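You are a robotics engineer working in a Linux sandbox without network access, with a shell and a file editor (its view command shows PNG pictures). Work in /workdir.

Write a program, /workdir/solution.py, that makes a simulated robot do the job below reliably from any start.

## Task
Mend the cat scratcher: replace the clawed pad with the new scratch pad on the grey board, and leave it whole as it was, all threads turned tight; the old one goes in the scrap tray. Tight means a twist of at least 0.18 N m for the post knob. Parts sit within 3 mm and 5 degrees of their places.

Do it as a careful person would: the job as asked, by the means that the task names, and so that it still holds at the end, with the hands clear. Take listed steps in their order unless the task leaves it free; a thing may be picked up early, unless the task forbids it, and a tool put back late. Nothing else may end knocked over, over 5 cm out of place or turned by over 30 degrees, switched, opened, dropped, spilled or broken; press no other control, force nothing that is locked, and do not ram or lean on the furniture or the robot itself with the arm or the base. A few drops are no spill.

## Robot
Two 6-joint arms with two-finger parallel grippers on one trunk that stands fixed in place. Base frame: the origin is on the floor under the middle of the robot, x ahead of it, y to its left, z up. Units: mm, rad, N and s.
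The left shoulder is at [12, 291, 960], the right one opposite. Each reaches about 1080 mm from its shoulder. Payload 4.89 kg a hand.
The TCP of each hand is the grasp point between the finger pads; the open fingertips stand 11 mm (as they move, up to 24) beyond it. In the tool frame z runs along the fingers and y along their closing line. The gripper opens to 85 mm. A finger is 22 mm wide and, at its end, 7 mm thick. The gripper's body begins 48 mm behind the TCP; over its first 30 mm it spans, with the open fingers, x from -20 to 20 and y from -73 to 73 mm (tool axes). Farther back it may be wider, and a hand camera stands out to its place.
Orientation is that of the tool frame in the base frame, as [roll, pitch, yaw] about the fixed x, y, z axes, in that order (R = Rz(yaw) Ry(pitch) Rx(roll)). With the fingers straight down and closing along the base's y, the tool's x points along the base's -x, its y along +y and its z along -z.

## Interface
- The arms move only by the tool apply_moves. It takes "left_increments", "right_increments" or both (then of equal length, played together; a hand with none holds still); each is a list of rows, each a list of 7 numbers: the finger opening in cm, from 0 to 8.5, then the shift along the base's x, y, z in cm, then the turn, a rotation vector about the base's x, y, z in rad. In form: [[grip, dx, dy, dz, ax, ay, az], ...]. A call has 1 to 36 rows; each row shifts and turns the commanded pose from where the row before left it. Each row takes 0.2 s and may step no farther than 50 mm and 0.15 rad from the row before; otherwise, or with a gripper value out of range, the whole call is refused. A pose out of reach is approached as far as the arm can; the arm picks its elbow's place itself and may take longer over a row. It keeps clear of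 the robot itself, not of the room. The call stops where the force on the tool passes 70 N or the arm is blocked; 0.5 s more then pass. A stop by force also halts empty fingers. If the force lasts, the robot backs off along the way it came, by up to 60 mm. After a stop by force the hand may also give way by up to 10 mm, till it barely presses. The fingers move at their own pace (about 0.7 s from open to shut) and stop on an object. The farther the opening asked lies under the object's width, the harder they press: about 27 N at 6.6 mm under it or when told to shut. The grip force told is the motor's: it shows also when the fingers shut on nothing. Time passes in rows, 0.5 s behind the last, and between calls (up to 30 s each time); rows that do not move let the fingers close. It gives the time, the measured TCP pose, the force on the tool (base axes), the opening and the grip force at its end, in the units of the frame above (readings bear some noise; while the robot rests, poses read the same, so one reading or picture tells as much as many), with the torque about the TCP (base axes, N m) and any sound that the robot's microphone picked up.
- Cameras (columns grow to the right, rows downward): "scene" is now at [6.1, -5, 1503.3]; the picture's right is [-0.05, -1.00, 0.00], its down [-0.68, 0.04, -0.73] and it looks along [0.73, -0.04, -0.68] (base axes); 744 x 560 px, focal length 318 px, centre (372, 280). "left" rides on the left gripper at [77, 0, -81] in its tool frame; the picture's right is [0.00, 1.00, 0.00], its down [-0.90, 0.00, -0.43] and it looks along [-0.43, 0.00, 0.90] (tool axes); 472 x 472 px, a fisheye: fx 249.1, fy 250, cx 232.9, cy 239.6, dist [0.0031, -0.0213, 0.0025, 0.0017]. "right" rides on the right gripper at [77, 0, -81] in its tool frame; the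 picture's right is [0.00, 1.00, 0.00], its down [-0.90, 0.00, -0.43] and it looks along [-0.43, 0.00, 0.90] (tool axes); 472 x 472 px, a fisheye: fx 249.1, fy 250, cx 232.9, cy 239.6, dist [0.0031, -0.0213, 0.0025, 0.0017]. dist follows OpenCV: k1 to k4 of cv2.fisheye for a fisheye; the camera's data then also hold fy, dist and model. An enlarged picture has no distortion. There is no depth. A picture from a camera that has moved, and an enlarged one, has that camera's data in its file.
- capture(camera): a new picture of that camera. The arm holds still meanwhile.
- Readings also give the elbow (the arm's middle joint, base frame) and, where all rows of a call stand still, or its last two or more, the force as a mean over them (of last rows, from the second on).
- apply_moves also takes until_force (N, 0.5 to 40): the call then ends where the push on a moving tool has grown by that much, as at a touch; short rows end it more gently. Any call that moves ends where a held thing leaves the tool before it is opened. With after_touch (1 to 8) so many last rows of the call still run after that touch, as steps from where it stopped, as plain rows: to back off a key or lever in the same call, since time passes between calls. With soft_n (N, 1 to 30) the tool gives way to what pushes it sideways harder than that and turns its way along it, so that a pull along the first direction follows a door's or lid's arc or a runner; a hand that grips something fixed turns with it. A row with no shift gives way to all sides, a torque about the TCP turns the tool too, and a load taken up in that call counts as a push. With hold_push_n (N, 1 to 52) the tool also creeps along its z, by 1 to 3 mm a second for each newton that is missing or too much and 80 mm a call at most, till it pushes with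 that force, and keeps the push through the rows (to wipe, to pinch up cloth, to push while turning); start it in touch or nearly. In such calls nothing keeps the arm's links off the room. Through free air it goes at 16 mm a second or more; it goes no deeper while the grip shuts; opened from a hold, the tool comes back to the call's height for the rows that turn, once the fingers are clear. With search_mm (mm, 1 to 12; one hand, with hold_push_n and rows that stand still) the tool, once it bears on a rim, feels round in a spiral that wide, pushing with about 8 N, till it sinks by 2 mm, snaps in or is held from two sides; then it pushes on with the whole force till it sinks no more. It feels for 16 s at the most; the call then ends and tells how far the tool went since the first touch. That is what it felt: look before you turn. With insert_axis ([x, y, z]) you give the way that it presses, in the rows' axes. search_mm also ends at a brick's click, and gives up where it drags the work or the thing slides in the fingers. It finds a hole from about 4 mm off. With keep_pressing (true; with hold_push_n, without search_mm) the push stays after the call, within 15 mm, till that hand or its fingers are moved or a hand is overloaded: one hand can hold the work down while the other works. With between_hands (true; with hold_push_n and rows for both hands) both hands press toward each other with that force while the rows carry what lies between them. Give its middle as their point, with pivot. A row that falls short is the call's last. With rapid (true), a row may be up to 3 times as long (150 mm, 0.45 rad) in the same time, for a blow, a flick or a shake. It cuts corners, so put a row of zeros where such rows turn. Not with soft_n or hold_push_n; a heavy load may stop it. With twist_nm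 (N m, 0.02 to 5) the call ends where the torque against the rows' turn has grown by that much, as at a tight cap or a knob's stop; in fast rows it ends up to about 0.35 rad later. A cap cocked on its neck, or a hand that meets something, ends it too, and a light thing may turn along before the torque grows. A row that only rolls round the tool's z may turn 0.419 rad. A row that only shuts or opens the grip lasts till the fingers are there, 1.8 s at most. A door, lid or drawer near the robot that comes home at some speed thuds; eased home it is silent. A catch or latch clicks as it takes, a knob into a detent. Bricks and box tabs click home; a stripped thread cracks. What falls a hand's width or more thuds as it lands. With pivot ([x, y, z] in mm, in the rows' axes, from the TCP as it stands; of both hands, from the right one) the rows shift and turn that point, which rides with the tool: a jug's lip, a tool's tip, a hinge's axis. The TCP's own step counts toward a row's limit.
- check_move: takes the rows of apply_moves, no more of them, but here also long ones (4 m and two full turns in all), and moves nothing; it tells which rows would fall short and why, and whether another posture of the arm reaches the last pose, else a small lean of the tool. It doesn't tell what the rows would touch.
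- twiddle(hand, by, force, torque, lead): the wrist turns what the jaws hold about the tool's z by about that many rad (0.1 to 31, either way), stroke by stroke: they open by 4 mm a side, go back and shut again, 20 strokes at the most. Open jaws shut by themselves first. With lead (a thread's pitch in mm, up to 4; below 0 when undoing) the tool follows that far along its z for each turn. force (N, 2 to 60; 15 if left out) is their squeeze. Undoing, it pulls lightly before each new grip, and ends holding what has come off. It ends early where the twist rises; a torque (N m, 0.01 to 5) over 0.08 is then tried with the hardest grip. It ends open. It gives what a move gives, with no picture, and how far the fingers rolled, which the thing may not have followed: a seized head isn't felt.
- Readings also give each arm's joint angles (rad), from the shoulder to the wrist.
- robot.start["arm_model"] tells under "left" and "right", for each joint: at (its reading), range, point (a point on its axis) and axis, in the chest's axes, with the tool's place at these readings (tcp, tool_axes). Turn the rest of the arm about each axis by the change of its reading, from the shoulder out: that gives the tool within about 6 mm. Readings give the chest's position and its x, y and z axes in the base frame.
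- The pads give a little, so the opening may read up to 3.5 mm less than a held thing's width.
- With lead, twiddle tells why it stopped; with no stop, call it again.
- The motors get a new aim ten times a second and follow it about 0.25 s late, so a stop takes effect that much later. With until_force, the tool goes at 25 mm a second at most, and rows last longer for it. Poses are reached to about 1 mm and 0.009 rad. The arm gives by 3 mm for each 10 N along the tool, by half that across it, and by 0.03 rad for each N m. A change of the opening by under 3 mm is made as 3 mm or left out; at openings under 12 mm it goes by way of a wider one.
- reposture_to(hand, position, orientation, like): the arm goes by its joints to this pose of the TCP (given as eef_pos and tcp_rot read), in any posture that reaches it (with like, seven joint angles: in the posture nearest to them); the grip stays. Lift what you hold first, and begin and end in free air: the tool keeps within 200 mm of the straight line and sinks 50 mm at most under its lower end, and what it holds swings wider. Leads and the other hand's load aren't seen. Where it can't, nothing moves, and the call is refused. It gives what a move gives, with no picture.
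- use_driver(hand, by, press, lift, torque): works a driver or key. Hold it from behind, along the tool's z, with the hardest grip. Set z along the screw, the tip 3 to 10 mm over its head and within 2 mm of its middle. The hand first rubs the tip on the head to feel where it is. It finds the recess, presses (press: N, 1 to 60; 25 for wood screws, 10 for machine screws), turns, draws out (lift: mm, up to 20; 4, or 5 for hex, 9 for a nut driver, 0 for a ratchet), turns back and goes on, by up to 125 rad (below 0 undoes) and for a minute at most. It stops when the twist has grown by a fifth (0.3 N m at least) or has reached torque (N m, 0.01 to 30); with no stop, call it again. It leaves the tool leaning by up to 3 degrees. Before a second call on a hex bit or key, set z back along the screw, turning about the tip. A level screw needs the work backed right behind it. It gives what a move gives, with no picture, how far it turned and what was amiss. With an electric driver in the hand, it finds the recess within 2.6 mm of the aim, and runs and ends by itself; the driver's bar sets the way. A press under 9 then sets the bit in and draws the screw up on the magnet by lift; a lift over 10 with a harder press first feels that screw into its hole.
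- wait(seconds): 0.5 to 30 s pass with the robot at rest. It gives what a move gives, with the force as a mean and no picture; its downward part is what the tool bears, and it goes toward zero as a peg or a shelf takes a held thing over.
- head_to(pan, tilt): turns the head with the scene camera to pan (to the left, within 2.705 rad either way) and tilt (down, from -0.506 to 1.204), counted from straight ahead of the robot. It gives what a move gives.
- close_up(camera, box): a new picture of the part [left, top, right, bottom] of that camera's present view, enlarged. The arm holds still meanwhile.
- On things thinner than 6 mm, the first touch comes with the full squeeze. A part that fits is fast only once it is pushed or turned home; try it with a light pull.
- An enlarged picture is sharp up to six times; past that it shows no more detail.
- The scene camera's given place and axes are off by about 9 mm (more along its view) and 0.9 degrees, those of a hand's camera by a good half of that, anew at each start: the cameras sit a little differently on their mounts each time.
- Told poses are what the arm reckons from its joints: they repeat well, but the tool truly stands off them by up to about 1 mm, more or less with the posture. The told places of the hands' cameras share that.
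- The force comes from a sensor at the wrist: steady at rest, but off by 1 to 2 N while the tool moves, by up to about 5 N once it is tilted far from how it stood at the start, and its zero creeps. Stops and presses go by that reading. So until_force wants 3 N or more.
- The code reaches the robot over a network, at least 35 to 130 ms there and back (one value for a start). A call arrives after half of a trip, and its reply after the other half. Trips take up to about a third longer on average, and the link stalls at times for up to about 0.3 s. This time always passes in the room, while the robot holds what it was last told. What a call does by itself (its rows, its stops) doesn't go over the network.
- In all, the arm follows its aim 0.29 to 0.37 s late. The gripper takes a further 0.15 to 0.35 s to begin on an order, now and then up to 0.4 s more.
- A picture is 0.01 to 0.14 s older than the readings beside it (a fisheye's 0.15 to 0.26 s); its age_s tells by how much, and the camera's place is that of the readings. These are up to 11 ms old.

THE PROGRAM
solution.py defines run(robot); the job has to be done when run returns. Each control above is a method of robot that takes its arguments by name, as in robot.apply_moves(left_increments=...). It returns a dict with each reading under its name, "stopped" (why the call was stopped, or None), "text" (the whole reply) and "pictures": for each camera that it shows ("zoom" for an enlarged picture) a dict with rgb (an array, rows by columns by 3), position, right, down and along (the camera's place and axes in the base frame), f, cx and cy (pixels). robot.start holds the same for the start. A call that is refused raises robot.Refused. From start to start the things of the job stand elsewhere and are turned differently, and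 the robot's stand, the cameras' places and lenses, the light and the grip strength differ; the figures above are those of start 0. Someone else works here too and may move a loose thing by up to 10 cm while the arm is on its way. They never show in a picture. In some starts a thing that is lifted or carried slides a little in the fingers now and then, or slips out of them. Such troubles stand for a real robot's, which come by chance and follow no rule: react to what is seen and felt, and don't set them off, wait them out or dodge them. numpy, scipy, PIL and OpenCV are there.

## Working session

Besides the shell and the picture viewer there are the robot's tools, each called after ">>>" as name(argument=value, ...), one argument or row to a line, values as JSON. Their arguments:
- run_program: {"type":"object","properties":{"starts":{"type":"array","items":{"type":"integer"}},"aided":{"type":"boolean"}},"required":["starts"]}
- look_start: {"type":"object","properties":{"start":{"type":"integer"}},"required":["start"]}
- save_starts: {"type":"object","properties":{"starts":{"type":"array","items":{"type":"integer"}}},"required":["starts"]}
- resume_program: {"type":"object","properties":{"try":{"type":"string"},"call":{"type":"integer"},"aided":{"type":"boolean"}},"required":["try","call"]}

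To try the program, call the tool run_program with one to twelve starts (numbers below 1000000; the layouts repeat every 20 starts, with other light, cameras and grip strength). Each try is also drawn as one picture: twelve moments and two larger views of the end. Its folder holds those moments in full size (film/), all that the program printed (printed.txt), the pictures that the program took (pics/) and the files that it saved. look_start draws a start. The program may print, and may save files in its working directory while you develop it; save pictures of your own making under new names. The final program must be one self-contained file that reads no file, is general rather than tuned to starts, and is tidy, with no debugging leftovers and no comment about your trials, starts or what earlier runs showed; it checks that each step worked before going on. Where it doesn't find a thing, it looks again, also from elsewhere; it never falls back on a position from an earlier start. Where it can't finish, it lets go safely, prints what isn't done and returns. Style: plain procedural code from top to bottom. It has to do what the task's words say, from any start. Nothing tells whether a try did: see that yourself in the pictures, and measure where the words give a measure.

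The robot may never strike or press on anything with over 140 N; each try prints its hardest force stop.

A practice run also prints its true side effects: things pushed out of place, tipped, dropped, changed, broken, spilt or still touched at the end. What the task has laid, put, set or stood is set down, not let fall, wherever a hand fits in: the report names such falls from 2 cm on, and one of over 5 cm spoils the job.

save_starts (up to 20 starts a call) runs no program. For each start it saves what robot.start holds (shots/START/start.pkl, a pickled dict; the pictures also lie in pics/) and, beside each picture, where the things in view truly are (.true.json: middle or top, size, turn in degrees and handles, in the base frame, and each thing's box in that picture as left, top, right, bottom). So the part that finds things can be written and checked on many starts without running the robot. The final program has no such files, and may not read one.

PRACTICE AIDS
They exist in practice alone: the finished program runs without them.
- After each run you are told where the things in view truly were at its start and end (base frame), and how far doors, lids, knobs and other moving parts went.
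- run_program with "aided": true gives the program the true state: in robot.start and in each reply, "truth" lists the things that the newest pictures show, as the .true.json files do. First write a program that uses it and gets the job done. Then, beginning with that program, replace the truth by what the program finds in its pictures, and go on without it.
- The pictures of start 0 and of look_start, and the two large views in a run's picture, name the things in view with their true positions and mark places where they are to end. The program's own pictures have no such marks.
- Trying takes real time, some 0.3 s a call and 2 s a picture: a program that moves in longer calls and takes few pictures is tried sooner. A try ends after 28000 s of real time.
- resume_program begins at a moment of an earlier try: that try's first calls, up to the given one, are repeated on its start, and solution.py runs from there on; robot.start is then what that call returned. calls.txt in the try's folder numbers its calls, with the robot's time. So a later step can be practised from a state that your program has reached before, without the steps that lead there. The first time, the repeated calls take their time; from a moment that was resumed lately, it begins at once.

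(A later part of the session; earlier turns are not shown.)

```bash
cd /workdir && sed -n 820,1200p core.py
```

```text
        yaw = grip_yaw(hand, pad, tray.pose)[0]
        aside = about_z(yaw).apply([0, 190, 0])
        aside *= side * np.sign(aside[:2] @ (job.post - tray.pose[:3])[:2])
        fly(hand, within_reach(hand, np.r_[tray.pose[:2], job.clear] + aside), about_z(yaw))
        if not seek(look(hand), tray, tray.pose, 160):
            continue
        goal = upright([*tray.pose[:2], job.table + 4], tray.pose[3])
        yaw = grip_yaw(hand, pad, goal)[0]
        fly(hand, goal[:3] + about_z(yaw).apply(pad.grip) + 55 * UP, about_z(yaw))
        pose, support = refit(look(hand), tray, tray.pose)
        if support > 0.4 and apart(pose, goal) < 10 and lower_onto(hand, goal, yaw):
            if not seek(look(hand), tray, goal, 60) or apart(tray.pose, pad.pose) > 25:
                raise Retry("the clawed pad does not lie in the tray")
            return
    park(hand)
    locate(tray)
    raise Retry("the tray is not where it was")


def feel_onto_post(hand, seated, turn):
    """Lowers the held thing over the post till the hand is at seated, trying round about wherever
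    it meets the post's end. Returns whether it went down."""
    thing = job.held
    is_knob = thing is job.knob
    travel = job.post[2] + STUD_LENGTH * is_knob - thing.seat
    rim, spacing = seated[2] + travel, 1.5 if is_knob else 2.3
    ring = [about_z(k * np.pi / 3).apply([spacing, 0, 0]) for k in (0, 3, 1, 4, 2, 5)]
    settle_at(hand, np.r_[seated[:2], rim + 8 + STUD_LENGTH * (not is_knob)], turn)
    if apart(hand_pose(hand)[0], seated) > 1.5:
        return False
    move_to_height(hand, rim + 5, step=3, until_force=3.5)
    if hand_pose(hand)[0][2] > rim + 8:
        return False
    for shift in [0 * UP] + ring:
        move(hand, np.r_[(seated + shift)[:2], rim + 5], turn)
        move_to_height(hand, rim - 10, step=1, until_force=3.5)
        if hand_pose(hand)[0][2] < rim - min(7, travel - 3.5):
            break
        move_to_height(hand, rim + 5)
    else:
        return False
    for _ in range(2):
        if hand_pose(hand)[0][2] > seated[2] + 3.5:
            move_to_height(hand, seated[2] - 6, step=3, until_force=6)
    return hand_pose(hand)[0][2] < seated[2] + 12


def put_on_post(hand):
    """Lowers the held thing over the post onto its seat and checks how it sits."""
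    thing = job.held
    for _ in range(3):
        yaw = grip_yaw(hand, thing, upright(job.post, thing.yaw))[0]
        above = np.r_[job.post[:2], job.clear] + about_z(yaw).apply([0 if thing.is_round else 35, 0, 0])
        sides = [above + about_z(yaw).apply([0, side * (55 if thing.is_round else 80), 0]) for side in (-1, 1)]
        fly(hand, within_reach(hand, max(sides, key=lambda side: spare_reach(hand, side))), about_z(yaw))
        if not sight_stud(hand):
            find_post(hand)
            continue
        seat, in_hand = np.r_[job.post[:2], thing.seat], pose_in_hand(hand)
        if abs(in_hand[5]) > 0.15:
            park(hand)
            raise Retry(f"the {thing.name} has swung in the fingers")
        position, turn = hand_pose_for(seat, yaw, in_hand)
        move(hand, np.r_[position[:2], max(job.clear, position[2] + job.post[2] + 30 - thing.seat)], turn)
        if feel_onto_post(hand, *hand_pose_for(seat, yaw, pose_in_hand(hand))):
            break
        lift_off_post(hand)
    else:
        park(hand)
        raise Retry(f"the {thing.name} does not go onto the post")
    let_go(hand)
    thing.pose, thing.on_post = upright([*job.post[:2], thing.seat], yaw), True
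    move_to_height(hand, job.clear, step=20)
    view = study_post(hand, thing)
    if not thing.on_post:
        raise Retry(f"the {thing.name} is not on the post")
    if not thing.is_round:
        follow_scratcher(yaw_beneath(view, thing) - thing.beneath)
        if abs(wrap(thing.pose[3] - thing.yaw, np.pi)) > np.radians(2):
            raise Retry(f"the {thing.name} sits askew")


def follow_scratcher(turned):
    """Turns the pads' places along with the scratcher if that has been shifted since they were noted."""
    if apart(job.post, job.noted_post) > 4:
        for pad in job.things:
            if pad.shape is PAD_SHAPE:
                pad.yaw, pad.beneath = pad.yaw + turned, pad.beneath + turned
    job.noted_post = job.post


def find_again(thing):
    """Finds a thing whose place is in doubt: on the post if it was near there, else loose."""
    if job.held:
        park(job.hand)
        return
    if hand_pose(job.hand)[0][2] < job.clear - 3:
        move(job.hand, within_reach(job.hand, np.r_[hand_pose(job.hand)[0][:2], job.clear]), step=20)
    here = hand_pose(job.hand)[0]
    if thing.on_post or apart(here, job.post) < 60:
        study_post(job.main, thing)
    if not thing.on_post:
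        locate(thing)


def deliver(thing, put, goal=None):
    """Takes a thing and has put set it down. If no hand reaches both it and the goal, it changes
    hands by way of the table. Whatever goes wrong, the thing is found again and taken anew."""
    for attempt in range(10):
        try:
            if attempt or thing.pose is None:
                find_again(thing)
            for _ in range(2):
                direct = choose_hand(thing, [thing.pose] if goal is None else [thing.pose, goal()])
                hand = direct or choose_hand(thing, [thing.pose])
                if hand is None:
                    raise GiveUp(f"the {thing.name} is out of reach")
                take(hand, thing)
                if direct:
                    put(hand)
                    return
                job.kept_free = []
                park(hand, choose_spot(thing, SIDE))
        except Retry as trouble:
            print(f"Trying again: {trouble}.")
    raise GiveUp(f"the {thing.name} could not be moved")


def fit_back(thing):
    deliver(thing, put_on_post, lambda: upright(job.post, thing.yaw))


# ---------------------------------------------------------------- the knob

def straddle_knob(hand, yaw):
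    """Brings the open fingers round the knob on its stud. Returns how far it stands over its seat."""
    knob = job.knob
    for _ in range(4):
        job.opening[hand] = 2 * knob.radius + 20
        grip_point = knob.pose[:3] + knob.grip
        if np.linalg.norm(hand_pose(hand)[0] - grip_point) > 6:
            fly(hand, np.r_[grip_point[:2], job.clear], about_z(easy_yaw(hand, job.post)))
            if move(hand, grip_point, step=5, until_force=6):
                move_to_height(hand, job.clear)
        roll_to(hand, yaw)
        pose, support = fit(look(hand, knob.pose[:3] + 15 * UP, 42), knob.shape, knob.pose, [4, 4, 2, 0, 0, 0], 5)
        if support > 0.6 and np.linalg.norm(hand_pose(hand)[0] - pose[:3] - knob.grip) < 6:
            knob.pose, job.post = pose, np.r_[pose[:2], job.post[2]]
            if apart(hand_pose(hand)[0], pose) > 0.4 or abs(hand_pose(hand)[0][2] - grip_point[2]) > 1.5:
                settle_at(hand, pose[:3] + knob.grip, about_z(yaw))
            return pose[2] - job.post[2]
        job.opening[hand] = 85
        fly(hand, within_reach(hand, job.post + 130 * UP), about_z(easy_yaw(hand, job.post)))
        seat = spot_cap(look(hand))
        if seat is not None:
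            knob.pose[:2] = seat[:2]
            job.post = np.r_[seat[:2], job.post[2]]
    raise GiveUp("the knob is not to be seen on the post")


def grip_knob(hand, squeeze, press):
    """Shuts the fingers on the knob and bears down with press newtons, which keeps the base from creeping."""
    job.unloaded = job.reading[hand + "_ft_force"][2]
    set_fingers(hand, 2 * job.knob.radius - squeeze)
    if not is_gripping(hand):
        raise Retry("the fingers missed the knob")
    play(hand, [(-press * GIVE * UP, 0 * UP)])


def bearing(hand):
    """How hard the hand bears down on the knob; below zero it pulls."""
    return job.reading[hand + "_ft_force"][2] - job.unloaded


def turn_knob(hand, angle, step, **options):
    """Turns the gripped knob along its thread; above zero undoes it."""
    count = int(abs(angle) / step) + 1
    return play(hand, [(UP * THREAD_PITCH * angle / count / (2 * np.pi), UP * angle / count)] * count, **options)


def release_knob(hand):
    set_fingers(hand, 2 * job.knob.radius + 20)


def comes_off(hand):
    """Pulls the gripped knob lightly. Returns whether it came up by itself; if not, it is eased back."""
    height = hand_pose(hand)[0][2]
    for _ in range(3):
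        if not move_to_height(hand, height + 10, step=1, until_force=3):
            play(hand, still(2))
            if bearing(hand) > -2.5:
                return True
            break
    move_to_height(hand, height, step=2)
    return False


def unscrew_knob():
    """Undoes the knob stroke by stroke till a light pull brings it off, and parks it."""
    hand, knob = job.main, job.knob
    knob.pose, knob.on_post = upright(job.post), True
    for stroke in range(20):
        rise = straddle_knob(hand, easy_yaw(hand, job.post) - ROLL_RANGE)
        grip_knob(hand, HARD, 10)
        if stroke == 0:
            job.seated = rise
        binds = turn_knob(hand, 0.6, 0.1, twist_nm=0.2 if rise - job.seated > 2 else 1.5)
        binds = binds or turn_knob(hand, 2 * ROLL_RANGE - 0.6, 0.4, twist_nm=0.2)
        play(hand, [(max(bearing(hand) - 1, 0) * GIVE * UP, 0 * UP)] + still(1))
        if rise - job.seated > THREAD_LENGTH - 1.5 and comes_off(hand):
            break
        release_knob(hand)
        knob.pose[2] += 0 if binds else 1
    else:
        raise GiveUp("the knob does not come off its thread")
    job.held = knob
    try:
        move_to_height(hand, job.clear, step=10)
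        park(hand)
    except Retry as trouble:
        print(f"Trying again: {trouble}.")
        find_again(knob)
        if knob.on_post:
            deliver(knob, park)


def screw_knob_down():
    """Runs the knob down its thread, slowly near the seat, till it bears."""
    hand, knob = job.main, job.knob
    for _ in range(20):
        gap = straddle_knob(hand, easy_yaw(hand, job.post) + ROLL_RANGE) - job.seated
        quick = np.clip((gap - 0.9) / THREAD_PITCH * 2 * np.pi, 0, 2 * ROLL_RANGE)
        grip_knob(hand, GENTLE, 6)
        bears = quick > 0.1 and turn_knob(hand, -quick, 0.4, twist_nm=0.15)
        if not bears and quick < 2 * ROLL_RANGE - 0.1:
            bears = turn_knob(hand, quick - 2 * ROLL_RANGE, 0.1, twist_nm=0.12)
        release_knob(hand)
        knob.pose[2] -= 0.5 if bears else 1
        if bears and twist_tight(hand):
            return
    raise GiveUp("the knob does not go tight")


def twist_tight(hand):
    """Tightens the knob in small steps, reading the twist at rest. Returns whether it is tight."""
    gap = straddle_knob(hand, easy_yaw(hand, job.post) + 1.0) - job.seated
    if gap > 2:
        return False
    zero = job.reading[hand + "_moment"][2]
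    grip_knob(hand, HARD, 5.5)
    twists = []
    for _ in range(40):
        play(hand, [(0 * UP, -0.04 * UP)] + still(1))
        twists.append(abs(job.reading[hand + "_moment"][2] - zero))
        firm = len(twists) > 1 and min(twists[-2:]) > TIGHT_TWIST
        slipping = len(twists) > 7 and np.mean(twists[-8:]) > 0.23 and np.mean(twists[-4:]) < np.mean(twists[-8:-4]) + 0.01
        if firm or slipping:
            break
    release_knob(hand)
    return firm or slipping


# ---------------------------------------------------------------- the job

def prepare(robot):
    vars(job).clear()
    job.robot, job.reading = robot, robot.start
    job.hand, job.held, job.clear, job.kept_free = "left", None, 0, []
    job.opening = {hand: 85 for hand in SIDE}
    job.whole = {camera: view_of(picture) for camera, picture in robot.start["pictures"].items()}
    job.mount = {}
    for hand in SIDE:
        position, turn = hand_pose(hand)
        job.mount[hand] = turn.inv().apply(job.whole[hand].eye - position), turn.inv().apply(job.whole[hand].axes)
    job.knob = new_thing("post knob", KNOB_SHAPE, 26)
    job.collar = new_thing("collar", COLLAR_SHAPE, 24)
    job.tray = new_thing("scrap tray", TRAY_SHAPE, roughness=5)
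    job.new = new_pad("new pad")
    job.things = [job.knob, job.collar, job.tray, job.new]


def with_retries(step, *arguments):
    for _ in range(3):
        try:
            return step(*arguments)
        except Retry as trouble:
            print(f"Trying again: {trouble}.")
            reason = str(trouble)
    raise GiveUp(reason)


def uncover_pad(height):
    """Studies the pad that is uppermost on the post, and notes its place."""
    pad = new_pad("pad")
    pad.seat = height
    for pad.roughness in (1, 4):
        view = study_post(job.main, pad)
        if pad.on_post:
            break
    else:
        raise Retry("no pad is to be seen on the post")
    clawed = is_clawed(view, pad.pose)
    pad.name, pad.roughness = ("clawed pad", 5) if clawed else ("good pad", 1)
    pad.beneath = yaw_beneath(view, pad)
    return pad, clawed


def mend():
    knob, collar, tray, new = job.knob, job.collar, job.tray, job.new
    with_retries(survey)
    for thing in (tray, new):
        if thing.pose is None:
            locate(thing)
    knob.seat, collar.seat = job.post[2] + THREAD_LENGTH, job.post[2] - collar.height
    handover = choose_spot(new_pad("pad"), SIDE)
    if handover is not None and min(spare_reach(hand, np.r_[job.post[:2], job.clear]) for hand in SIDE) < 30:
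        job.kept_free = [handover]

    with_retries(unscrew_knob)
    collar.pose, collar.on_post = upright([*job.post[:2], collar.seat]), True
    deliver(collar, park)
    good_pads = []
    for level in range(1, 5):
        pad, clawed = with_retries(uncover_pad, collar.seat - level * new.height)
        if good_pads:
            follow_scratcher(pad.pose[3] - good_pads[-1].beneath)
        job.noted_post, pad.yaw = job.post, pad.pose[3]
        job.things.append(pad)
        if clawed:
            break
        deliver(pad, park)
        good_pads.append(pad)
    else:
        raise GiveUp("no clawed pad was found")
    deliver(pad, scrap, lambda: tray.pose)
    job.to_do.pop(0)

    new.seat, new.yaw, new.beneath = pad.seat, pad.yaw, pad.beneath
    fit_back(new)
    job.to_do.pop(0)
    for thing in good_pads[::-1] + [collar, knob]:
        fit_back(thing)
    job.to_do.pop(0)
    with_retries(screw_knob_down)
    job.to_do.pop(0)


def run(robot):
    prepare(robot)
    job.to_do = ["taking the clawed pad to the scrap tray", "fitting the new pad",
                 "putting the other parts back", "tightening the knob"]
    try:
        mend()
        print("The scratcher is mended.")
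    except (GiveUp, Retry, robot.Refused) as trouble:
        print(f"Stopped: {trouble}. Not done: {', '.join(job.to_do)}.")
    try:
        if job.held:
            park(job.hand)
    except (GiveUp, Retry) as trouble:
        print(f"While setting the load down: {trouble}.")
    if not job.held:
        set_fingers(job.hand, max(job.opening[job.hand], 60))
        go_home(job.hand)
```

```bash
cd /workdir && cp core.py core_021.py && cat t24.py && echo ------- && cat t25.py && echo ------- && cat t26.py && echo ------ && cat t22.py && echo ----- && cat dev.py && cat mk.sh lg.sh chk.py
```

```text
from t14 import *
import sys,pickle,inspect
from multiprocessing import Pool
src=inspect.getsource(C.edges)
old='''        strength *= np.clip((tint(inner, colour) - tint(outer, colour)) / 0.25, 0, 1)\n'''
V={'old':old,
 'sq':'''        strength *= np.clip((tint(inner, colour) - tint(outer, colour)) / 0.6, 0, 1)**2\n''',
 'rel':old+'''        strength *= np.clip((tint(inner, colour) - np.median(tint(strips[:, 0], colour)) + 0.6) / 0.25, 0, 1)\n''',
 'rel2':old+'''        strength *= np.clip((tint(inner, colour) / np.median(tint(strips[:, 0], colour)) - 0.45) / 0.2, 0, 1)\n''',
}
def one(a):
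    var,(run,i,h,held,c,p,rot,E,z)=a
    exec(src.replace(old,V[var]),C.__dict__)
    z=dict(z,rgb=cv2.imdecode(z['rgb'],1));v=corrected(view_of(z),E)
    if held:
        C.job.reading={h+'_eef_pos':p,h+'_tcp_rot':rot};C.job.held=new_thing('post knob',KNOB_SHAPE,26);C.job.knob=C.job.held
        C.look=lambda *a:v;S=[]
        f=C.fit
        def g(*a,**k):
            r=f(*a,**k);S.append(r[1]);return r
        C.fit=g;r=C.pose_in_hand(h);C.fit=f;pp,t=C.hand_pose(h);return np.r_[pp+t.apply(r[:3])-c,max(S)]
    pose,s=fit(v,KNOB_SHAPE,upright(p-[0,0,26]),[4,4,2,0,0,0],5);return np.r_[pose[:3]-c,s]
if __name__=='__main__':
    K=pickle.load(open('knobcases.pkl','rb'));held=np.array([k[3] for k in K]);runs=np.array([k[0] for k in K])
    for var in sys.argv[1:]:
        with Pool(8) as P: X=np.array(P.map(one,[(var,k) for k in K]))
        D=X[:,:3].copy()
        for r in set(runs): D[runs==r]-=np.median(X[(runs==r)&~held,:3],0)
        for m,nm in((~held,'straddle'),(held,'held')):
            d=np.hypot(*D[m,:2].T);print(var,nm,'xy p50/p95/max',np.round(np.percentile(d,[50,95,100]),2),'z',np.round(np.percentile(np.abs(D[m,2]),[50,95,100]),2),'n z>2',(np.abs(D[m,2])>2.2).sum(),'support min/p5/p50',np.round(np.percentile(X[m,3],[0,5,50]),2))
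-------
from t14 import *
run='021_start225';R=replies(run);E=errs(run)
pad=new_pad('clawed pad');pad.roughness=5;C.job.table=740
for k in (226,230):
    h=R[k][1]['camera'];v=corrected(view_of(pic(R,k)),E[h]);g=upright([822,284,743],np.radians(-33))
    print(likely_poses(v,pad,g[:3],60))
    for p in ([0,40,30],[0,-15,30],[30,10,30],[0,45,0],[0,200,0]):
        c=colours_at(v,project(v,placed(np.array([p],float),g))[None])[0,0];print(p,c,np.round(np.log((c[:2]+12)/(c[1:]+12)),2))
    print([ (np.round(p,1),s) for p,s in [refit(v,pad,g,r) for r in (12,4)]])
-------
from t24 import *
K=pickle.load(open('knobcases.pkl','rb'));held=np.array([k[3] for k in K]);runs=np.array([k[0] for k in K])
with Pool(2) as P: X=np.array(P.map(one,[('rel',k) for k in K]))
D=X[:,:3].copy()
for r in set(runs): D[runs==r]-=np.median(X[(runs==r)&~held,:3],0)
m=held&(X[:,3]>0.3);print(m.sum(),np.round(np.percentile(np.hypot(*D[m,:2].T),[50,95,100]),2))
bad=[i for i in np.argsort(-np.linalg.norm(D,axis=1)) if m[i]][:8];ims=[]
for i in bad:
    run,n,h,_,c,p,rot,E,z=K[i];v=corrected(view_of(dict(z,rgb=cv2.imdecode(z['rgb'],1))),E)
    print(run,n,np.round(D[i],1),round(X[i,3],2));ims.append(draw(v,KNOB_SHAPE,upright(c+X[i,:3])))
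tile(ims,'v/a.png',4,400)
------
import pickle,numpy as np,sys
for run in sys.argv[1:]:
    R=pickle.load(open(f'runs/{run}/replies.pkl','rb'));last=None
    for i,(n,kw,r) in enumerate(R):
        T=r.get('truth') or []
        B=[t for t in T if 'base' in t['name']]
        if not B: continue
        P={round(t['centre'][2]):(t['yaw']-B[0]['yaw'])%180 for t in T if t['name']=='scratch pad' and t['centre'][2]>870 and np.hypot(*np.subtract(t['centre'][:2],B[0]['centre'][:2]))<5 and round(t['centre'][2]) in(875,905)}
        c=(P.get(875),P.get(905))
        if c!=last and any(c): print(run,i,c); last=c
-----


# ================================================================ development wrapper
import pickle, time, traceback, functools
REPLAY = None
LOG, REPLIES, DEPTH, TRUTH = [], [], [0], [[]]
def log(*a):
    LOG.append(f"[{len(REPLIES):3d} {job.reading['time'] if hasattr(job,'reading') else 0:6.1f}] " + "  " * DEPTH[0] + " ".join(str(x) for x in a))
def r1(v): return np.round(np.asarray(v, float), 1).tolist()
def fmt(p): return None if p is None else f"{r1(p[:3])} {r1(np.degrees(p[3:]))}"
def pack(r):
    r = dict(r)
    r["pictures"] = {k: dict(p, rgb=cv2.imencode(".png", p["rgb"])[1]) for k, p in (r.get("pictures") or {}).items()}
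    return r
def unpack(r):
    r = dict(r)
    r["pictures"] = {k: dict(p, rgb=cv2.imdecode(p["rgb"], 1)) for k, p in r["pictures"].items()}
    return r
class Proxy:
    def __init__(s, robot, old=None, upto=0):
        s.robot, s.old, s.upto = robot, old, upto
        s.start = unpack(old[0][2]) if old else robot.start
        s.Refused = robot.Refused
        REPLIES.append(("start", {}, pack(s.start)))
    def __getattr__(s, name):
        def call(**kw):
            n = len(REPLIES)
            if n <= s.upto:
                assert s.old[n][0] == name, (n, name, s.old[n][0])
                r = unpack(s.old[n][2])
            else:
                r = getattr(s.robot, name)(**kw)
            keep = pack(r if name in ("capture", "close_up") else dict(r, pictures={}))
            REPLIES.append((name, kw, keep))
            if r.get("truth"): TRUTH[0] = r["truth"]
            for l in r.get("text", "").split("\n"):
                if "heard" in l or "short" in l: log("TEXT", l[:200])
            if name == "apply_moves":
                h = "left" if "left_increments" in kw else "right"
                o = {k: v for k, v in kw.items() if "incr" not in k}
                if o or r["stopped"]:
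                    log("mv", h[0], o, "STOP " + r["stopped"][:60] if r["stopped"] else "", r[h + "_eef_pos"], "F", r[h + "_ft_force"], "Mz", r[h + "_moment"][2], "w", r[h + "_grip_width"])
            return r
        return call
def true_near(p, thing):
    key = {"post knob": "knob", "collar": "collar", "scrap tray": "scrap"}.get(thing.name, "pad")
    T = [t for t in TRUTH[0] if key in t["name"]]
    if not T or p is None: return ""
    c = p[:3] + (thing.height / 2 if key != "scrap" else 35) * UP
    t = min(T, key=lambda t: np.linalg.norm(np.array(t.get("centre", t.get("top"))) - c))
    return f"| err {r1(c - t.get('centre', t.get('top')))} yaw {'' if thing.is_round else round(np.degrees(wrap(p[3] - np.radians(t['yaw'] + 90 * (key == 'scrap')), np.pi)), 1)} tilt {t.get('tilt')} ({t['name']})"
def true_post():
    T = [t for t in TRUTH[0] if "base" in t["name"]]
    return f"| err {r1(job.post[:2] - T[0]['centre'][:2])} base yaw {T[0]['yaw']}" if T else ""
def short(a):
    return a.name if isinstance(a, SimpleNamespace) and hasattr(a, "name") else a if isinstance(a, str) else r1(a) if isinstance(a, (float, np.ndarray)) else getattr(a, "__name__", "")
def trace(name, after=None, enter=True):
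    f = globals()[name]
    @functools.wraps(f)
    def g(*a, **k):
        if enter: log(name, *[short(x) for x in a])
        DEPTH[0] += enter
        try:
            r = f(*a, **k)
        except Exception as e:
            log("!!", name, type(e).__name__, e); raise
        finally:
            DEPTH[0] -= enter
        if after: log("=" + name, after(r, *a))
        return r
    globals()[name] = g
def in_hand_log(r, hand):
    p, t = hand_pose(hand); w = np.r_[p + t.apply(r[:3]), (t * turn_of(r)).as_euler("xyz")[2], 0, 0]
    return f"{fmt(r)} support {LASTFIT[0]:.2f} {true_near(w, job.held)}"
LASTFIT = [0]
_best = best_fit
def best_fit(fits):
    r = _best(fits); LASTFIT[0] = r[1]; return r
_fit = fit
def fit(*a, **k):
    r = _fit(*a, **k); LASTFIT[:] = [r[1], r[0]]; return r
for n in ("deliver", "take", "park", "scrap", "put_on_post", "find_again", "locate", "find_post", "unscrew_knob", "screw_knob_down", "uncover_pad"): trace(n)
trace("survey", lambda r: f"post {r1(job.post)} {true_post()} main {job.main} err {[(h, r1(job.error[h][:3]), r1(np.degrees(job.error[h][3:]))) for h in SIDE]} tray {fmt(job.tray.pose)} new {fmt(job.new.pose)}")
trace("seek", lambda r, v, t, *a: f"{r} {t.name} {fmt(t.pose)} merit {LASTFIT[0]:.2f} {true_near(t.pose, t)}", False)
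trace("sight_stud", lambda r, h: f"{r} {r1(job.post)} support {LASTFIT[0]:.2f} {true_post()}", False)
trace("fit_on_post", lambda r, v, t, *a: f"{t.name} {fmt(r[0])} support {r[1]:.2f} {true_near(r[0], t)}", False)
trace("pose_in_hand", in_hand_log, False)
trace("straddle_knob", lambda r, *a: f"rise {r:.2f} support {LASTFIT[0]:.2f} {fmt(job.knob.pose)} {true_near(job.knob.pose, job.knob)} {true_post()}", False)
trace("is_clawed", lambda r, *a: r, False)
trace("twist_tight", lambda r, h: (r, [(x[2][h + "_moment"][2]) for x in REPLIES[-45:] if x[0] == "apply_moves" and len(x[1][h + "_increments"]) == 2 and abs(x[1][h + "_increments"][0][6] + 0.04) < 1e-6], true_post()))
trace("set_fingers", lambda r, h, o: f"{o} w {job.reading[h + '_grip_width']} gf {job.reading[h + '_gripper_force']} F {job.reading[h + '_ft_force']} at {job.reading[h + '_eef_pos']} lastfit {LASTFIT[0]:.2f} {fmt(LASTFIT[1])}", False)
trace("choose_hand", lambda r, t, p: f"{r} grip {t.grip[0]}", False)
trace("feel_onto_post", lambda r, h, s, t: f"{r} INSERT seated {r1(s)} at {r1(hand_pose(h)[0])}")
_run = run
def run(robot):
    t0 = time.time()
    old = pickle.load(open(f"/workdir/runs/{REPLAY[0]}/replies.pkl", "rb")) if REPLAY else None
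    try:
        _run(Proxy(robot, old, REPLAY[1] if REPLAY else 0))
    except Exception:
        print(traceback.format_exc()[-1500:])
    finally:
        open("log.txt", "w").write("\n".join(LOG) + "\n")
        pickle.dump(REPLIES, open("replies.pkl", "wb"))
        print("calls", len(REPLIES) - 1, "sim", job.reading["time"], "real", round(time.time() - t0))
#!/bin/bash
# mk.sh [run call]
cat /workdir/core.py /workdir/dev.py > /workdir/solution.py
if [ -n "$1" ]; then sed -i "s/^REPLAY = None/REPLAY = ('$1', $2)/" /workdir/solution.py; fi
python -m pyflakes /workdir/core.py 2>/dev/null; python -c "import ast;ast.parse(open('/workdir/solution.py').read())"
#!/bin/bash
# lg.sh run from to
awk -v a=$2 -v b=$3 '{n=substr($0,2,3)+0; if(n>=a&&n<=b) print}' /workdir/runs/$1/log.txt | sed -E 's/\[0.0, 0.0, 0.0\]//g; s/stopped in row//; s/hand\): the force on the tool change//; s/yaw  tilt/tilt/; s/([0-9]\.[0-9]{2})[0-9]+/\1/g; s/ +/ /g' | cut -c1-${4:-210}
import sys,glob,pickle,re,numpy as np
for d in sorted(glob.glob(f'runs/{sys.argv[1]}_*')):
    L=open(d+'/log.txt').read()
    print(d[5:], [x[14:60] for x in open(d+'/printed.txt').read().split('\n') if 'again' in x], 'strokes',L.count('=straddle_knob'), 'probes',L.count("{'until_force': 3.5}")-L.count('=feel_onto'))
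```

```bash
cd /workdir && ls && ls runs | tail -40 && df -h . | tail -1
```

```text
aided.py
body.py
chk.py
core.py
core_017.py
core_021.py
core_new.py
core_v14.py
data.py
dev.py
fix.pkl
ins.py
knobcases.pkl
lg.sh
lib0.py
mk.sh
mont.py
pics
pr.sh
reach.py
replay.py
rp.py
runs
shots
solution.py
start0
t1.py
t10.py
t11.py
t12.py
t13.py
t14.py
t15.py
t16.py
t17.py
t18.py
t19.py
t2.py
t20.py
t21.py
t22.py
t23.py
t24.py
t25.py
t26.py
t27.py
t28.py
t29.py
t3.py
t4.py
t5.py
t6.py
t7.py
t8.py
t9.py
tv.py
v
variant.py
vis.py
017_start106
017_start107
017_start109
017_start111
017_start113
017_start114
017_start116
017_start117
017_start118
018_start104
018_start111
018_start118
019_start200
019_start201
019_start202
019_start203
019_start204
019_start205
019_start206
019_start207
019_start208
019_start209
019_start210
019_start211
020_start200
020_start203
020_start205
020_start211
021_start212
021_start213
021_start214
021_start215
021_start216
021_start217
021_start218
021_start219
021_start223
021_start225
021_start226
021_start231
/dev/vda        252G  6.4G   75G   8% /
```

```bash
cd /workdir && ls -la t27.py t28.py t29.py && for f in t27.py t28.py t29.py t14.py rp.py; do echo "--- $f"; cat $f; done; python t22.py 021_start213 021_start216 021_start215 019_start204
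```

```text
-rw-r--r-- 1 agent agent 1240 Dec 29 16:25 t27.py
-rw-r--r-- 1 agent agent 1021 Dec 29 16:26 t28.py
-rw-r--r-- 1 agent agent 1290 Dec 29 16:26 t29.py
--- t27.py
from t14 import *
import glob,os
out=[]
for d in sorted(glob.glob('runs/019_*')+glob.glob('runs/021_*')+glob.glob('runs/017_*')+glob.glob('runs/016_*')):
    run=os.path.basename(d);R=replies(run);E=errs(run);S={}
    for i,(n,kw,r) in enumerate(R):
        if n=='capture' and kw['camera']!='scene':
            T=[t for t in r.get('truth') or [] if t['name']=='clawed pad' and t['centre'][2]<770]
            if not T or kw['camera'] in S: continue
            v=corrected(view_of(pic(R,i)),E[kw['camera']]);c=np.array(T[0]['centre'],float)
            if not 90<np.linalg.norm(c-v.eye)<260: continue
            P=placed(np.array([[x,y,15.] for x in(-55,-40,-25,25,40,55) for y in(-15,0,15)]),upright(c,np.radians(T[0]['yaw'])))
            col=np.median(colours_at(v,project(v,P)[None])[0],0);l=np.log(col+12)
            g,rgb=plan_view(v,[c[0],c[1],760],150,3);L=np.log(rgb+12);S[kw['camera']]=1
            out.append([l[0]-l[2],l[1]-l[2],np.median(L[...,0]-L[...,2]),np.median(L[...,1]-L[...,2]),col.mean()])
out=np.array(out);print(len(out));print('pad r-b, pad g-b, median r-b, median g-b, bright');print(np.round(np.percentile(out,[0,10,50,90,100],axis=0),2));print(np.round(np.percentile(out[:,1]-out[:,3],[0,10,50,90,100]),2))
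--- t28.py
from t14 import *
import glob,os
out=[];seen=set()
for d in sorted(glob.glob('runs/02[01]_*')+glob.glob('runs/01[4679]_*')):
    run=os.path.basename(d);s=run.split('start')[1]
    if s in seen: continue
    seen.add(s);R=replies(run);B=[t for t in R[0][2]['truth'] if 'base' in t['name']]
    if not B: continue
    c=np.array([*B[0]['centre'][:2],740.]);S={}
    for i,(n,kw,r) in enumerate(R[:140]):
        if n=='capture':
            v=view_of(pic(R,i));g,rgb=plan_view(v,c,170,3);m=(apart(g,c)>125)&(apart(g,c)<170)&(g[...,0]<c[0]+40)
            L=np.log(rgb[m]+12);L=L[L.sum(1)>=np.median(L.sum(1))]
            S.setdefault(kw['camera'],[]).append(np.median(np.c_[L[:,0]-L[:,1],L[:,1]-L[:,2],np.exp(L[:,1])],0))
    for k,v in S.items(): out.append([int(s),k=='scene',*v[0],np.ptp(np.array(v)[:,1])])
out=np.array(out)
for sc in (0,1):
    o=out[out[:,1]==sc];print('scene' if sc else 'hand',len(o));print(np.round(np.percentile(o[:,2:],[0,5,25,50,75,95,100],axis=0),2).T)
print(np.round(out[out[:,0]==225],2))
--- t29.py
from t14 import *
import glob,os
out=[];seen=set()
for d in sorted(glob.glob('runs/02[01]_*')+glob.glob('runs/01[4679]_*')):
    run=os.path.basename(d);s=run.split('start')[1]
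    if s in seen: continue
    seen.add(s);R=replies(run);B=[t for t in R[0][2]['truth'] if 'base' in t['name']]
    if not B: continue
    c=np.array([*B[0]['centre'][:2],740.]);S={}
    for i,(n,kw,r) in enumerate(R[:40]):
        if n=='capture' and kw['camera'] not in S:
            v=view_of(pic(R,i));g,rgb=plan_view(v,c,170,3);m=(apart(g,c)>125)&(apart(g,c)<170)&(g[...,0]<c[0]+40)
            T=rgb[m];T=np.median(T[T.sum(1)>=np.median(T.sum(1))],0)
            seat=spot_cap(v)
            g,rgb=plan_view(v,seat-14*UP,60,2);P=rgb[(apart(g,seat)>30)&(apart(g,seat)<60)]
            P=P[tint(P,'warm')>np.median(tint(P,'warm'))];P=np.median(P[P.sum(1)>=np.median(P.sum(1))],0)
            S[kw['camera']]=1;out.append([int(s),kw['camera']=='scene',*np.log(T[:2]/T[1:]),*np.log(P[:2]/P[1:]),P[1]])
out=np.array(out);np.set_printoptions(suppress=True)
for sc in (0,1):
    o=out[out[:,1]==sc];print('scene' if sc else 'hand',len(o));print(np.round(np.percentile(np.c_[o[:,2:],o[:,2:4]-o[:,4:6]],[0,5,25,50,75,95,100],axis=0),2).T)
    print(np.corrcoef(o[:,2],o[:,4])[0,1],np.corrcoef(o[:,3],o[:,5])[0,1])
--- t14.py
from rp import *
from core import *
from data import tile
import core as C, re
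def errs(run):
    l=[x for x in open(f'runs/{run}/log.txt') if '=survey' in x][0]
    E=eval(re.search(r"err (\[\('left.*?\)\]) tray",l).group(1))
    return {h:np.r_[a,np.radians(b)] for h,a,b in E}
def draw(v,shape,pose,col=(0,255,0)):
    im=v.rgb.astype(np.uint8).copy()
    for cloud,_ in shape:
        for p in outline(v,cloud,np.array(pose,float))[1]: cv2.circle(im,tuple(int(x) for x in p*16),12,col,-1,cv2.LINE_AA,4)
    return im
if __name__=='__main__':
    ims=[]
    for run,i,j in [('013_start0',47,100),('013_start17',46,91)]:
        R=replies(run);E=errs(run)
        for k in(i,j):
            while R[k][0]!='close_up':k-=1
            h=R[k][1]['camera'];v=corrected(view_of(pic(R,k)),E[h]);print(v.rgb.shape,v.focal)
            m=k
            while h+'_eef_pos' not in R[m][2]: m-=1
            p=np.array(R[m][2][h+'_eef_pos'])
            pose,s=fit(v,KNOB_SHAPE,upright(p-[0,0,26]),[4,4,2,0,0,0],5);print(pose[:3]-p,s)
            ims.append(draw(v,KNOB_SHAPE,pose))
    tile(ims,'v/a.png',2,700)
--- rp.py
import pickle,cv2,numpy as np,glob
def replies(run):
    R=pickle.load(open(glob.glob(f'/workdir/runs/{run}')[0]+'/replies.pkl','rb'))
    return R
def pic(R,i):
    P=R[i][2]['pictures'];k='zoom' if 'zoom' in P else R[i][1]['camera'];p=dict(P[k]);p['rgb']=cv2.imdecode(p['rgb'],1);return p
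if __name__=='__main__':
    import sys
    from data import tile
    R=replies(sys.argv[1]);a,b=int(sys.argv[2]),int(sys.argv[3])
    I=[i for i in range(a,min(b+1,len(R))) if R[i][0] in('capture','close_up')]
    tile([pic(R,i)['rgb'] for i in I],'/workdir/v/a.png',min(len(I),4),400,I);print(I)
021_start213 0 (None, 110.0)
021_start213 156 (None, 109.0)
021_start213 224 (21.0, None)
021_start213 255 (21.0, 110.0)
021_start213 281 (19.0, 115.0)
021_start216 0 (None, 110.0)
021_start216 234 (16.0, None)
021_start216 265 (16.0, 109.0)
021_start216 400 (17.0, 110.0)
021_start215 0 (None, 110.0)
021_start215 233 (20.0, None)
021_start215 261 (20.0, 110.0)
021_start215 291 (20.0, 112.0)
019_start204 0 (None, 110.0)
019_start204 232 (20.0, None)
019_start204 264 (22.0, 111.0)
019_start204 424 (22.0, 110.0)
```

```bash
cd /workdir && cat start0/pics/000_scene.true.json 2>/dev/null | head -80; ls start0/pics shots/0 shots/0/pics
```

```text
shots/0:
pics
start.pkl

shots/0/pics:
000_left.json
000_left.png
000_left.true.json
000_right.json
000_right.png
000_right.true.json
000_scene.json
000_scene.png
000_scene.true.json

start0/pics:
000_left.json
000_left.png
000_right.json
000_right.png
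000_scene.json
000_scene.png
```

View /workdir/start0/pics/000_scene.png

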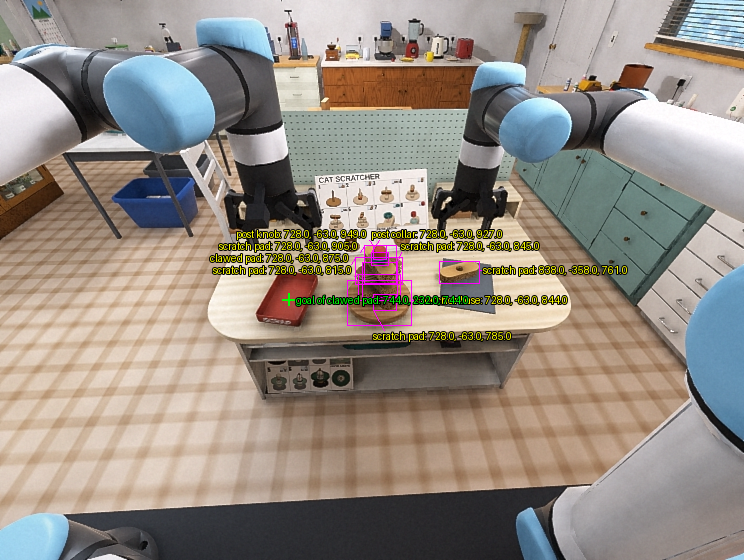

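```bash
cd /workdir && OMP_NUM_THREADS=1 timeout 500 python t27.py; OMP_NUM_THREADS=1 python t25.py
```

```text
53
pad r-b, pad g-b, median r-b, median g-b, bright
[[2.3000e-01 1.3000e-01 1.4000e-01 1.2000e-01 1.3920e+01]
 [3.8000e-01 2.3000e-01 2.1000e-01 1.2000e-01 3.6060e+01]
 [6.5000e-01 4.1000e-01 3.1000e-01 1.9000e-01 9.9580e+01]
 [7.4000e-01 4.6000e-01 4.2000e-01 2.4000e-01 1.1632e+02]
 [7.8000e-01 5.0000e-01 5.0000e-01 2.7000e-01 1.2746e+02]]
[-0.05  0.05  0.22  0.24  0.28]
[]
[0, 40, 30] [98.94336 53.875   53.90625] [ 0.52 -0.  ]
[0, -15, 30] [101.20801   88.41699   63.541016] [0.12 0.28]
[30, 10, 30] [99.86914 80.14453 56.77539] [0.19 0.29]
[0, 45, 0] [101.83887   52.57715   53.161133] [ 0.57 -0.01]
[0, 200, 0] [198.53906 201.38281 195.65625] [-0.01  0.03]
[(array([ 8.221e+02,  2.826e+02,  7.425e+02, -6.000e-01,  0.000e+00,
        0.000e+00]), np.float64(0.9950387318929036)), (array([ 8.221e+02,  2.826e+02,  7.425e+02, -6.000e-01,  0.000e+00,
        0.000e+00]), np.float64(0.9950364430745443))]
[]
[0, 40, 30] [93.53516  50.19922  47.941406] [0.53 0.04]
[0, -15, 30] [81.98047 65.08008 48.01953] [0.2  0.25]
[30, 10, 30] [106.5625   86.60547  63.5625 ] [0.18 0.27]
[0, 45, 0] [92.     47.875  47.3125] [0.55 0.01]
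[0, 200, 0] [191.46875 192.87207 188.     ] [-0.01  0.02]
[(array([ 8.221e+02,  2.815e+02,  7.427e+02, -6.000e-01,  0.000e+00,
        0.000e+00]), np.float64(0.9625)), (array([ 8.221e+02,  2.815e+02,  7.427e+02, -6.000e-01,  0.000e+00,
        0.000e+00]), np.float64(0.9625))]
```

```bash
cd /workdir && ./lg.sh 021_start213 255 300 200; echo; ./lg.sh 021_start216 60 160 200
```

```text
[255 439.5] mv l {'until_force': 3.5} [804.0, 83.0, 948.8] F [-0.7, 0.0, -0.1] Mz 0.0 w 52.9
[256 443.5] mv l {'until_force': 6} STOP 14 (left d [804.2, 83.3, 914.4] F [1.0, -0.4, 0.8] Mz -0.01 w 52.9
[257 448.2] =feel_onto_post True INSERT seated [804.0, 84.0, 915.7] at [804.2, 83.3, 914.4]
[258 449.7] =set_fingers 71.94 w 72.0 gf 0.0 F [0.7, -0.4, -0.4] at [804.2, 83.3, 914.4] lastfit 0.66 [-50.6, 0.7, -14.8] [-0.5, 0.0, 33.6]
[261 453.2] =sight_stud True [775.0, 64.0, 933.8] support 0.90 | err [-0.0, 0.0] base yaw -78.0
[262 453.2] =fit_on_post good pad [775.2, 64.3, 889.8] [32.0, 0.0, 0.0] support 0.81 | err [1.2, 0.3, -0.2] yaw 0.0 tilt 0 (scratch pad)
[262 453.2] =fit_on_post pad [774.3, 63.4, 859.8] [122.6, 0.0, 0.0] support 0.64 | err [0.3, -0.6, -0.2] yaw -0.4 tilt 0 (scratch pad)
[262 453.2] deliver collar put_on_post <lambda>
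[262 453.2] =choose_hand left grip 0.0
[262 453.2] take left collar
[265 459.0] =seek True collar [674.7, 428.4, 738.2] [0.0, 0.4, 0.3] merit 0.99 | err [0.7, -0.6, -1.8] tilt 0 (post collar)
[267 460.6] mv l {'until_force': 6} [674.6, 428.2, 762.7] F [0.6, 0.2, -0.3] Mz 0.02 w 69.8
[270 466.3] =set_fingers 46.45 w 51.8 gf 27.8 F [0.3, -0.3, -0.5] at [674.7, 428.0, 761.8] lastfit 0.97 [675.0, 428.3, 738.6] [0.0, 0.4, 0.3]
[271 468.2] put_on_post left
[275 474.6] =sight_stud True [775.1, 65.0, 933.8] support 1.00 | err [0.1, 1.0] base yaw -78.0
[276 474.6] =pose_in_hand [0.5, 0.3, -23.0] [0.0, 0.0, 0.1] support 1.00 | err [1.7, -0.6, -0.9] tilt 0 (post collar)
[278 476.5] =pose_in_hand [0.6, 0.1, -23.1] [0.0, 0.0, 0.2] support 0.98 | err [1.2, -0.8, -1.1] tilt 0 (post collar)
[278 476.5] feel_onto_post left [774.4, 65.1, 942.9] 
[280 477.9] mv l {'until_force': 3.5} [774.6, 65.2, 962.0] F [-0.3, -0.3, -0.3] Mz 0.02 w 51.8
[282 481.2] mv l {'until_force': 3.5} [774.6, 64.9, 948.0] F [0.6, -0.5, -0.5] Mz 0.01 w 51.8
[283 485.1] mv l {'until_force': 6} STOP 4 (left d [774.7, 64.6, 941.7] F [-0.7, -0.4, 0.6] Mz 0.0 w 51.8
[284 487.8] =feel_onto_post True INSERT seated [774.4, 65.1, 942.9] at [774.7, 64.6, 941.7]
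[285 489.3] =set_fingers 69.95 w 69.8 gf 0.0 F [-0.6, -0.1, -0.7] at [774.5, 65.3, 941.7] lastfit 0.98 [0.6, 0.1, -23.1] [0.0, 0.0, 0.2]
[288 492.4] =sight_stud True [774.8, 64.4, 933.8] support 0.92 | err [-0.2, 0.4] base yaw -78.0
[289 492.4] =fit_on_post collar [774.8, 65.0, 918.1] support 0.93 | err [0.8, -0.0, -1.9] tilt 0 (post collar)
[289 492.4] deliver post knob put_on_post <lambda>
[289 492.4] =choose_hand left grip 0.0
[289 492.4] take left post knob
[292 496.8] =seek True post knob [650.8, 167.9, 738.8] [0.0, 0.0, 0.3] merit 0.92 | err [0.8, -0.1, -0.9] tilt 0 (post knob)
[294 498.3] mv l {'until_force': 6} [650.9, 168.1, 764.9] F [0.1, 0.0, -0.1] Mz 0.0 w 56.2
[297 504.2] =set_fingers 32.46 w 37.1 gf 24.3 F [-0.6, 0.2, 0.4] at [650.7, 167.9, 765.0] lastfit 1.00 [650.8, 168.0, 739.9] [0.0, 0.0, 0.3]
[298 506.8] put_on_post left

[ 60 112.6] mv l {'twist_nm': 0.2} [765.6, 16.9, 961.4] F [-1.4, 0.4, 9.8] Mz -0.02 w 37.9
[ 62 118.8] =set_fingers 57.96 w 58.0 gf 0.1 F [0.1, 0.0, 0.4] at [765.6, 16.8, 961.4] lastfit 0.84 [765.4, 17.3, 934.3] 
[ 65 124.2] =straddle_knob rise 2.29 support 0.85 [765.5, 17.6, 935.1] | err [0.5, 0.6, -1.5] tilt 0 (post knob) | err [0.5, 0.6] base yaw -114.0
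[ 66 125.8] =set_fingers 23.96 w 37.7 gf 21.6 F [-0.8, -2.1, 0.6] at [765.6, 16.9, 961.3] lastfit 0.85 [765.5, 17.6, 935.1] 
[ 68 126.8] mv l {'twist_nm': 1.5} [765.5, 17.0, 961.1] F [-0.8, -2.7, 11.0] Mz -0.04 w 37.7
[ 69 128.8] mv l {'twist_nm': 0.2} [765.5, 16.9, 961.7] F [-0.9, -2.9, 9.4] Mz -0.04 w 37.7
[ 71 134.9] =set_fingers 57.96 w 58.4 gf 0.0 F [-0.2, 0.2, -0.2] at [765.5, 18.0, 961.0] lastfit 0.85 [765.5, 17.6, 935.1] 
[ 76 142.9] =straddle_knob rise 3.49 support 0.82 [765.2, 17.7, 936.3] | err [0.2, 0.7, -1.3] tilt 0 (post knob) | err [0.2, 0.7] base yaw -114.0
[ 77 144.5] =set_fingers 23.96 w 37.7 gf 21.6 F [0.4, -2.4, 0.4] at [765.8, 16.9, 962.8] lastfit 0.82 [765.2, 17.7, 936.3] 
[ 79 145.5] mv l {'twist_nm': 0.2} [765.8, 17.0, 962.5] F [-1.8, -0.8, 10.2] Mz -0.04 w 37.7
[ 80 147.5] mv l {'twist_nm': 0.2} [765.7, 16.9, 963.1] F [-0.6, -2.3, 9.2] Mz -0.05 w 37.7
[ 82 153.5] =set_fingers 57.96 w 58.0 gf 0.0 F [-0.6, 0.1, 0.2] at [765.5, 17.8, 962.1] lastfit 0.82 [765.2, 17.7, 936.3] 
[ 84 157.5] =straddle_knob rise 5.55 support 0.93 [765.6, 17.6, 938.4] | err [0.6, 0.6, -0.3] tilt 0 (post knob) | err [0.6, 0.6] base yaw -114.0
[ 85 159.2] =set_fingers 23.96 w 37.9 gf 21.8 F [-0.7, -2.2, -0.1] at [765.8, 17.0, 962.4] lastfit 0.93 [765.6, 17.6, 938.4] 
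[ 87 160.2] mv l {'twist_nm': 0.2} [765.8, 17.1, 962.3] F [-2.0, -1.6, 10.8] Mz -0.02 w 37.9
[ 88 162.1] mv l {'twist_nm': 0.2} [765.6, 16.9, 962.9] F [-0.1, -2.4, 9.4] Mz -0.04 w 37.9
[ 90 168.7] =set_fingers 57.96 w 58.0 gf 0.0 F [-0.6, 0.4, -0.2] at [765.7, 16.8, 962.9] lastfit 0.93 [765.6, 17.6, 938.4] 
[ 95 177.0] =straddle_knob rise 5.81 support 0.87 [765.3, 17.9, 938.6] | err [0.3, 0.9, -1.0] tilt 0 (post knob) | err [0.3, 0.9] base yaw -114.0
[ 96 178.6] =set_fingers 23.96 w 37.7 gf 22.0 F [0.0, -2.2, 0.0] at [764.6, 17.6, 964.8] lastfit 0.87 [765.3, 17.9, 938.6] 
[ 98 179.5] mv l {'twist_nm': 0.2} [764.2, 16.5, 964.4] F [-2.8, -3.8, 10.6] Mz -0.04 w 37.7
[ 99 181.5] mv l {'twist_nm': 0.2} [764.6, 17.8, 965.1] F [-1.4, 0.8, 9.4] Mz -0.03 w 37.2
[101 187.4] =set_fingers 57.96 w 58.4 gf 0.0 F [0.1, 0.5, -0.1] at [764.8, 18.9, 965.3] lastfit 0.87 [765.3, 17.9, 938.6] 
[104 192.9] =straddle_knob rise 7.04 support 0.87 [765.3, 17.8, 939.9] | err [0.3, 0.8, -0.8] tilt 0 (post knob) | err [0.3, 0.8] base yaw -114.0
[105 194.3] =set_fingers 23.96 w 37.7 gf 21.9 F [-0.1, -2.5, -0.6] at [765.2, 17.1, 966.5] lastfit 0.87 [765.3, 17.8, 939.9] 
[107 195.4] mv l {'twist_nm': 0.2} [765.2, 17.0, 966.4] F [-0.9, -1.0, 10.6] Mz -0.04 w 37.7
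[108 197.5] mv l {'twist_nm': 0.2} [765.5, 17.5, 966.8] F [-0.7, 0.6, 9.0] Mz -0.04 w 37.7
[110 202.0] mv l {'until_force': 3} [765.2, 17.4, 976.3] F [-0.3, 0.2, -0.8] Mz 0.01 w 37.7
[112 207.9] park left
[115 215.1] =pose_in_hand [-0.2, -0.0, -27.0] support 0.93 | err [0.1, 0.5, -1.5] tilt 0 (post knob)
[117 216.6] mv l {'until_force': 7} STOP 15 (left d [709.2, 176.9, 765.6] F [0.0, 0.4, 0.7] Mz 0.01 w 37.7
[119 222.7] =set_fingers 55.96 w 55.6 gf 0.0 F [-0.5, -0.3, 0.0] at [709.2, 176.9, 765.6] lastfit 0.93 [-0.2, -0.0, -27.0] 
[121 224.9] =seek True post knob [708.4, 176.8, 738.1] [0.0, -0.4, 0.3] merit 0.92 | err [-0.6, -0.2, -1.6] tilt 0 (post knob)
[121 224.9] deliver collar park
[121 224.9] =choose_hand left grip 0.0
[121 224.9] take left collar
[125 230.5] =sight_stud True [764.9, 17.6, 932.8] support 0.94 | err [-0.1, 0.6] base yaw -114.0
[126 230.5] =fit_on_post collar [765.2, 17.6, 917.5] support 0.95 | err [0.2, -0.4, -2.5] tilt 0 (post collar)
[128 232.4] mv l {'until_force': 6} [765.5, 17.4, 941.9] F [-0.5, 0.8, -0.1] Mz 0.01 w 70.4
[131 239.2] =set_fingers 46.45 w 51.7 gf 21.0 F [-0.2, 0.4, -0.2] at [765.5, 18.4, 941.3] lastfit 0.93 [765.6, 17.4, 917.3] 
[132 239.2] mv l {'until_force': 6} [765.4, 18.2, 997.4] F [0.0, 0.1, -0.5] Mz -0.01 w 51.7
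[132 242.8] park left
[135 247.2] =pose_in_hand [1.1, 0.1, -23.9] [0.0, 0.0, -0.2] support 1.00 | err [0.6, -0.5, -2.9] tilt 0 (post collar)
[137 248.7] mv l {'until_force': 7} STOP 15 (left d [668.7, -126.6, 761.3] F [-0.2, 0.5, 0.8] Mz 0.0 w 51.7
[139 255.0] =set_fingers 69.95 w 70.0 gf 0.0 F [-0.3, 0.4, 0.1] at [668.6, -126.5, 761.3] lastfit 1.00 [1.1, 0.1, -23.9] [0.0, 0.0, -0.2]
[141 257.2] =seek True collar [669.2, -126.7, 736.9] [0.0, 0.0, 0.1] merit 0.96 | err [0.2, -0.7, -3.1] tilt 0 (post collar)
[141 257.2] uncover_pad 888.8
[145 262.8] =sight_stud True [765.1, 17.5, 932.8] support 0.97 | err [0.1, 0.5] base yaw -114.0
[146 262.8] =fit_on_post pad [765.4, 17.1, 888.8] [-4.4, 0.0, 0.0] support 0.85 | err [0.4, 0.1, -1.2] yaw -0.4 tilt 0 (scratch pad)
[148 265.4] =sight_stud True [765.1, 17.3, 932.8] support 0.92 | err [0.1, 0.3] base yaw -114.0
[149 265.4] =fit_on_post pad [765.4, 17.0, 888.8] [175.6, 0.0, 0.0] support 0.82 | err [0.4, 0.0, -1.2] yaw -0.4 tilt 0 (scratch pad)
[149 265.4] =is_clawed False
[149 265.4] =fit_on_post pad [764.2, 17.9, 858.8] [267.4, 0.0, 0.0] support 0.53 | err [-0.8, 0.9, -1.2] yaw 1.4 tilt 0 (clawed pad)
[149 265.4] deliver good pad park
[149 265.4] =choose_hand left grip 35.0
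[149 265.4] take left good pad
[151 267.7] =sight_stud True [765.1, 17.4, 932.8] support 0.94 | err [0.1, 0.4] base yaw -114.0
[152 267.7] =fit_on_post good pad [765.4, 17.1, 888.8] [-4.5, 0.0, 0.0] support 0.83 | err [0.4, 0.1, -1.2] yaw -0.5 tilt 0 (scratch pad)
[156 272.6] mv l {'until_force': 6} [800.5, 14.8, 914.5] F [-0.2, 0.5, 0.1] Mz 0.0 w 72.0
[159 280.3] =set_fingers 48.44 w 53.6 gf 10.7 F [-0.8, -1.0, -0.3] at [800.3, 14.5, 914.8] lastfit 0.92 [765.8, 17.3, 888.2] [-4.5, 0.0, 0.0]
[160 281.5] =set_fingers 45.44 w 53.2 gf 16.4 F [-0.3, 0.2, 0.1] at [800.6, 14.2, 914.6] lastfit 0.92 [765.8, 17.3, 888.2] [-4.5, 0.0, 0.0]
```

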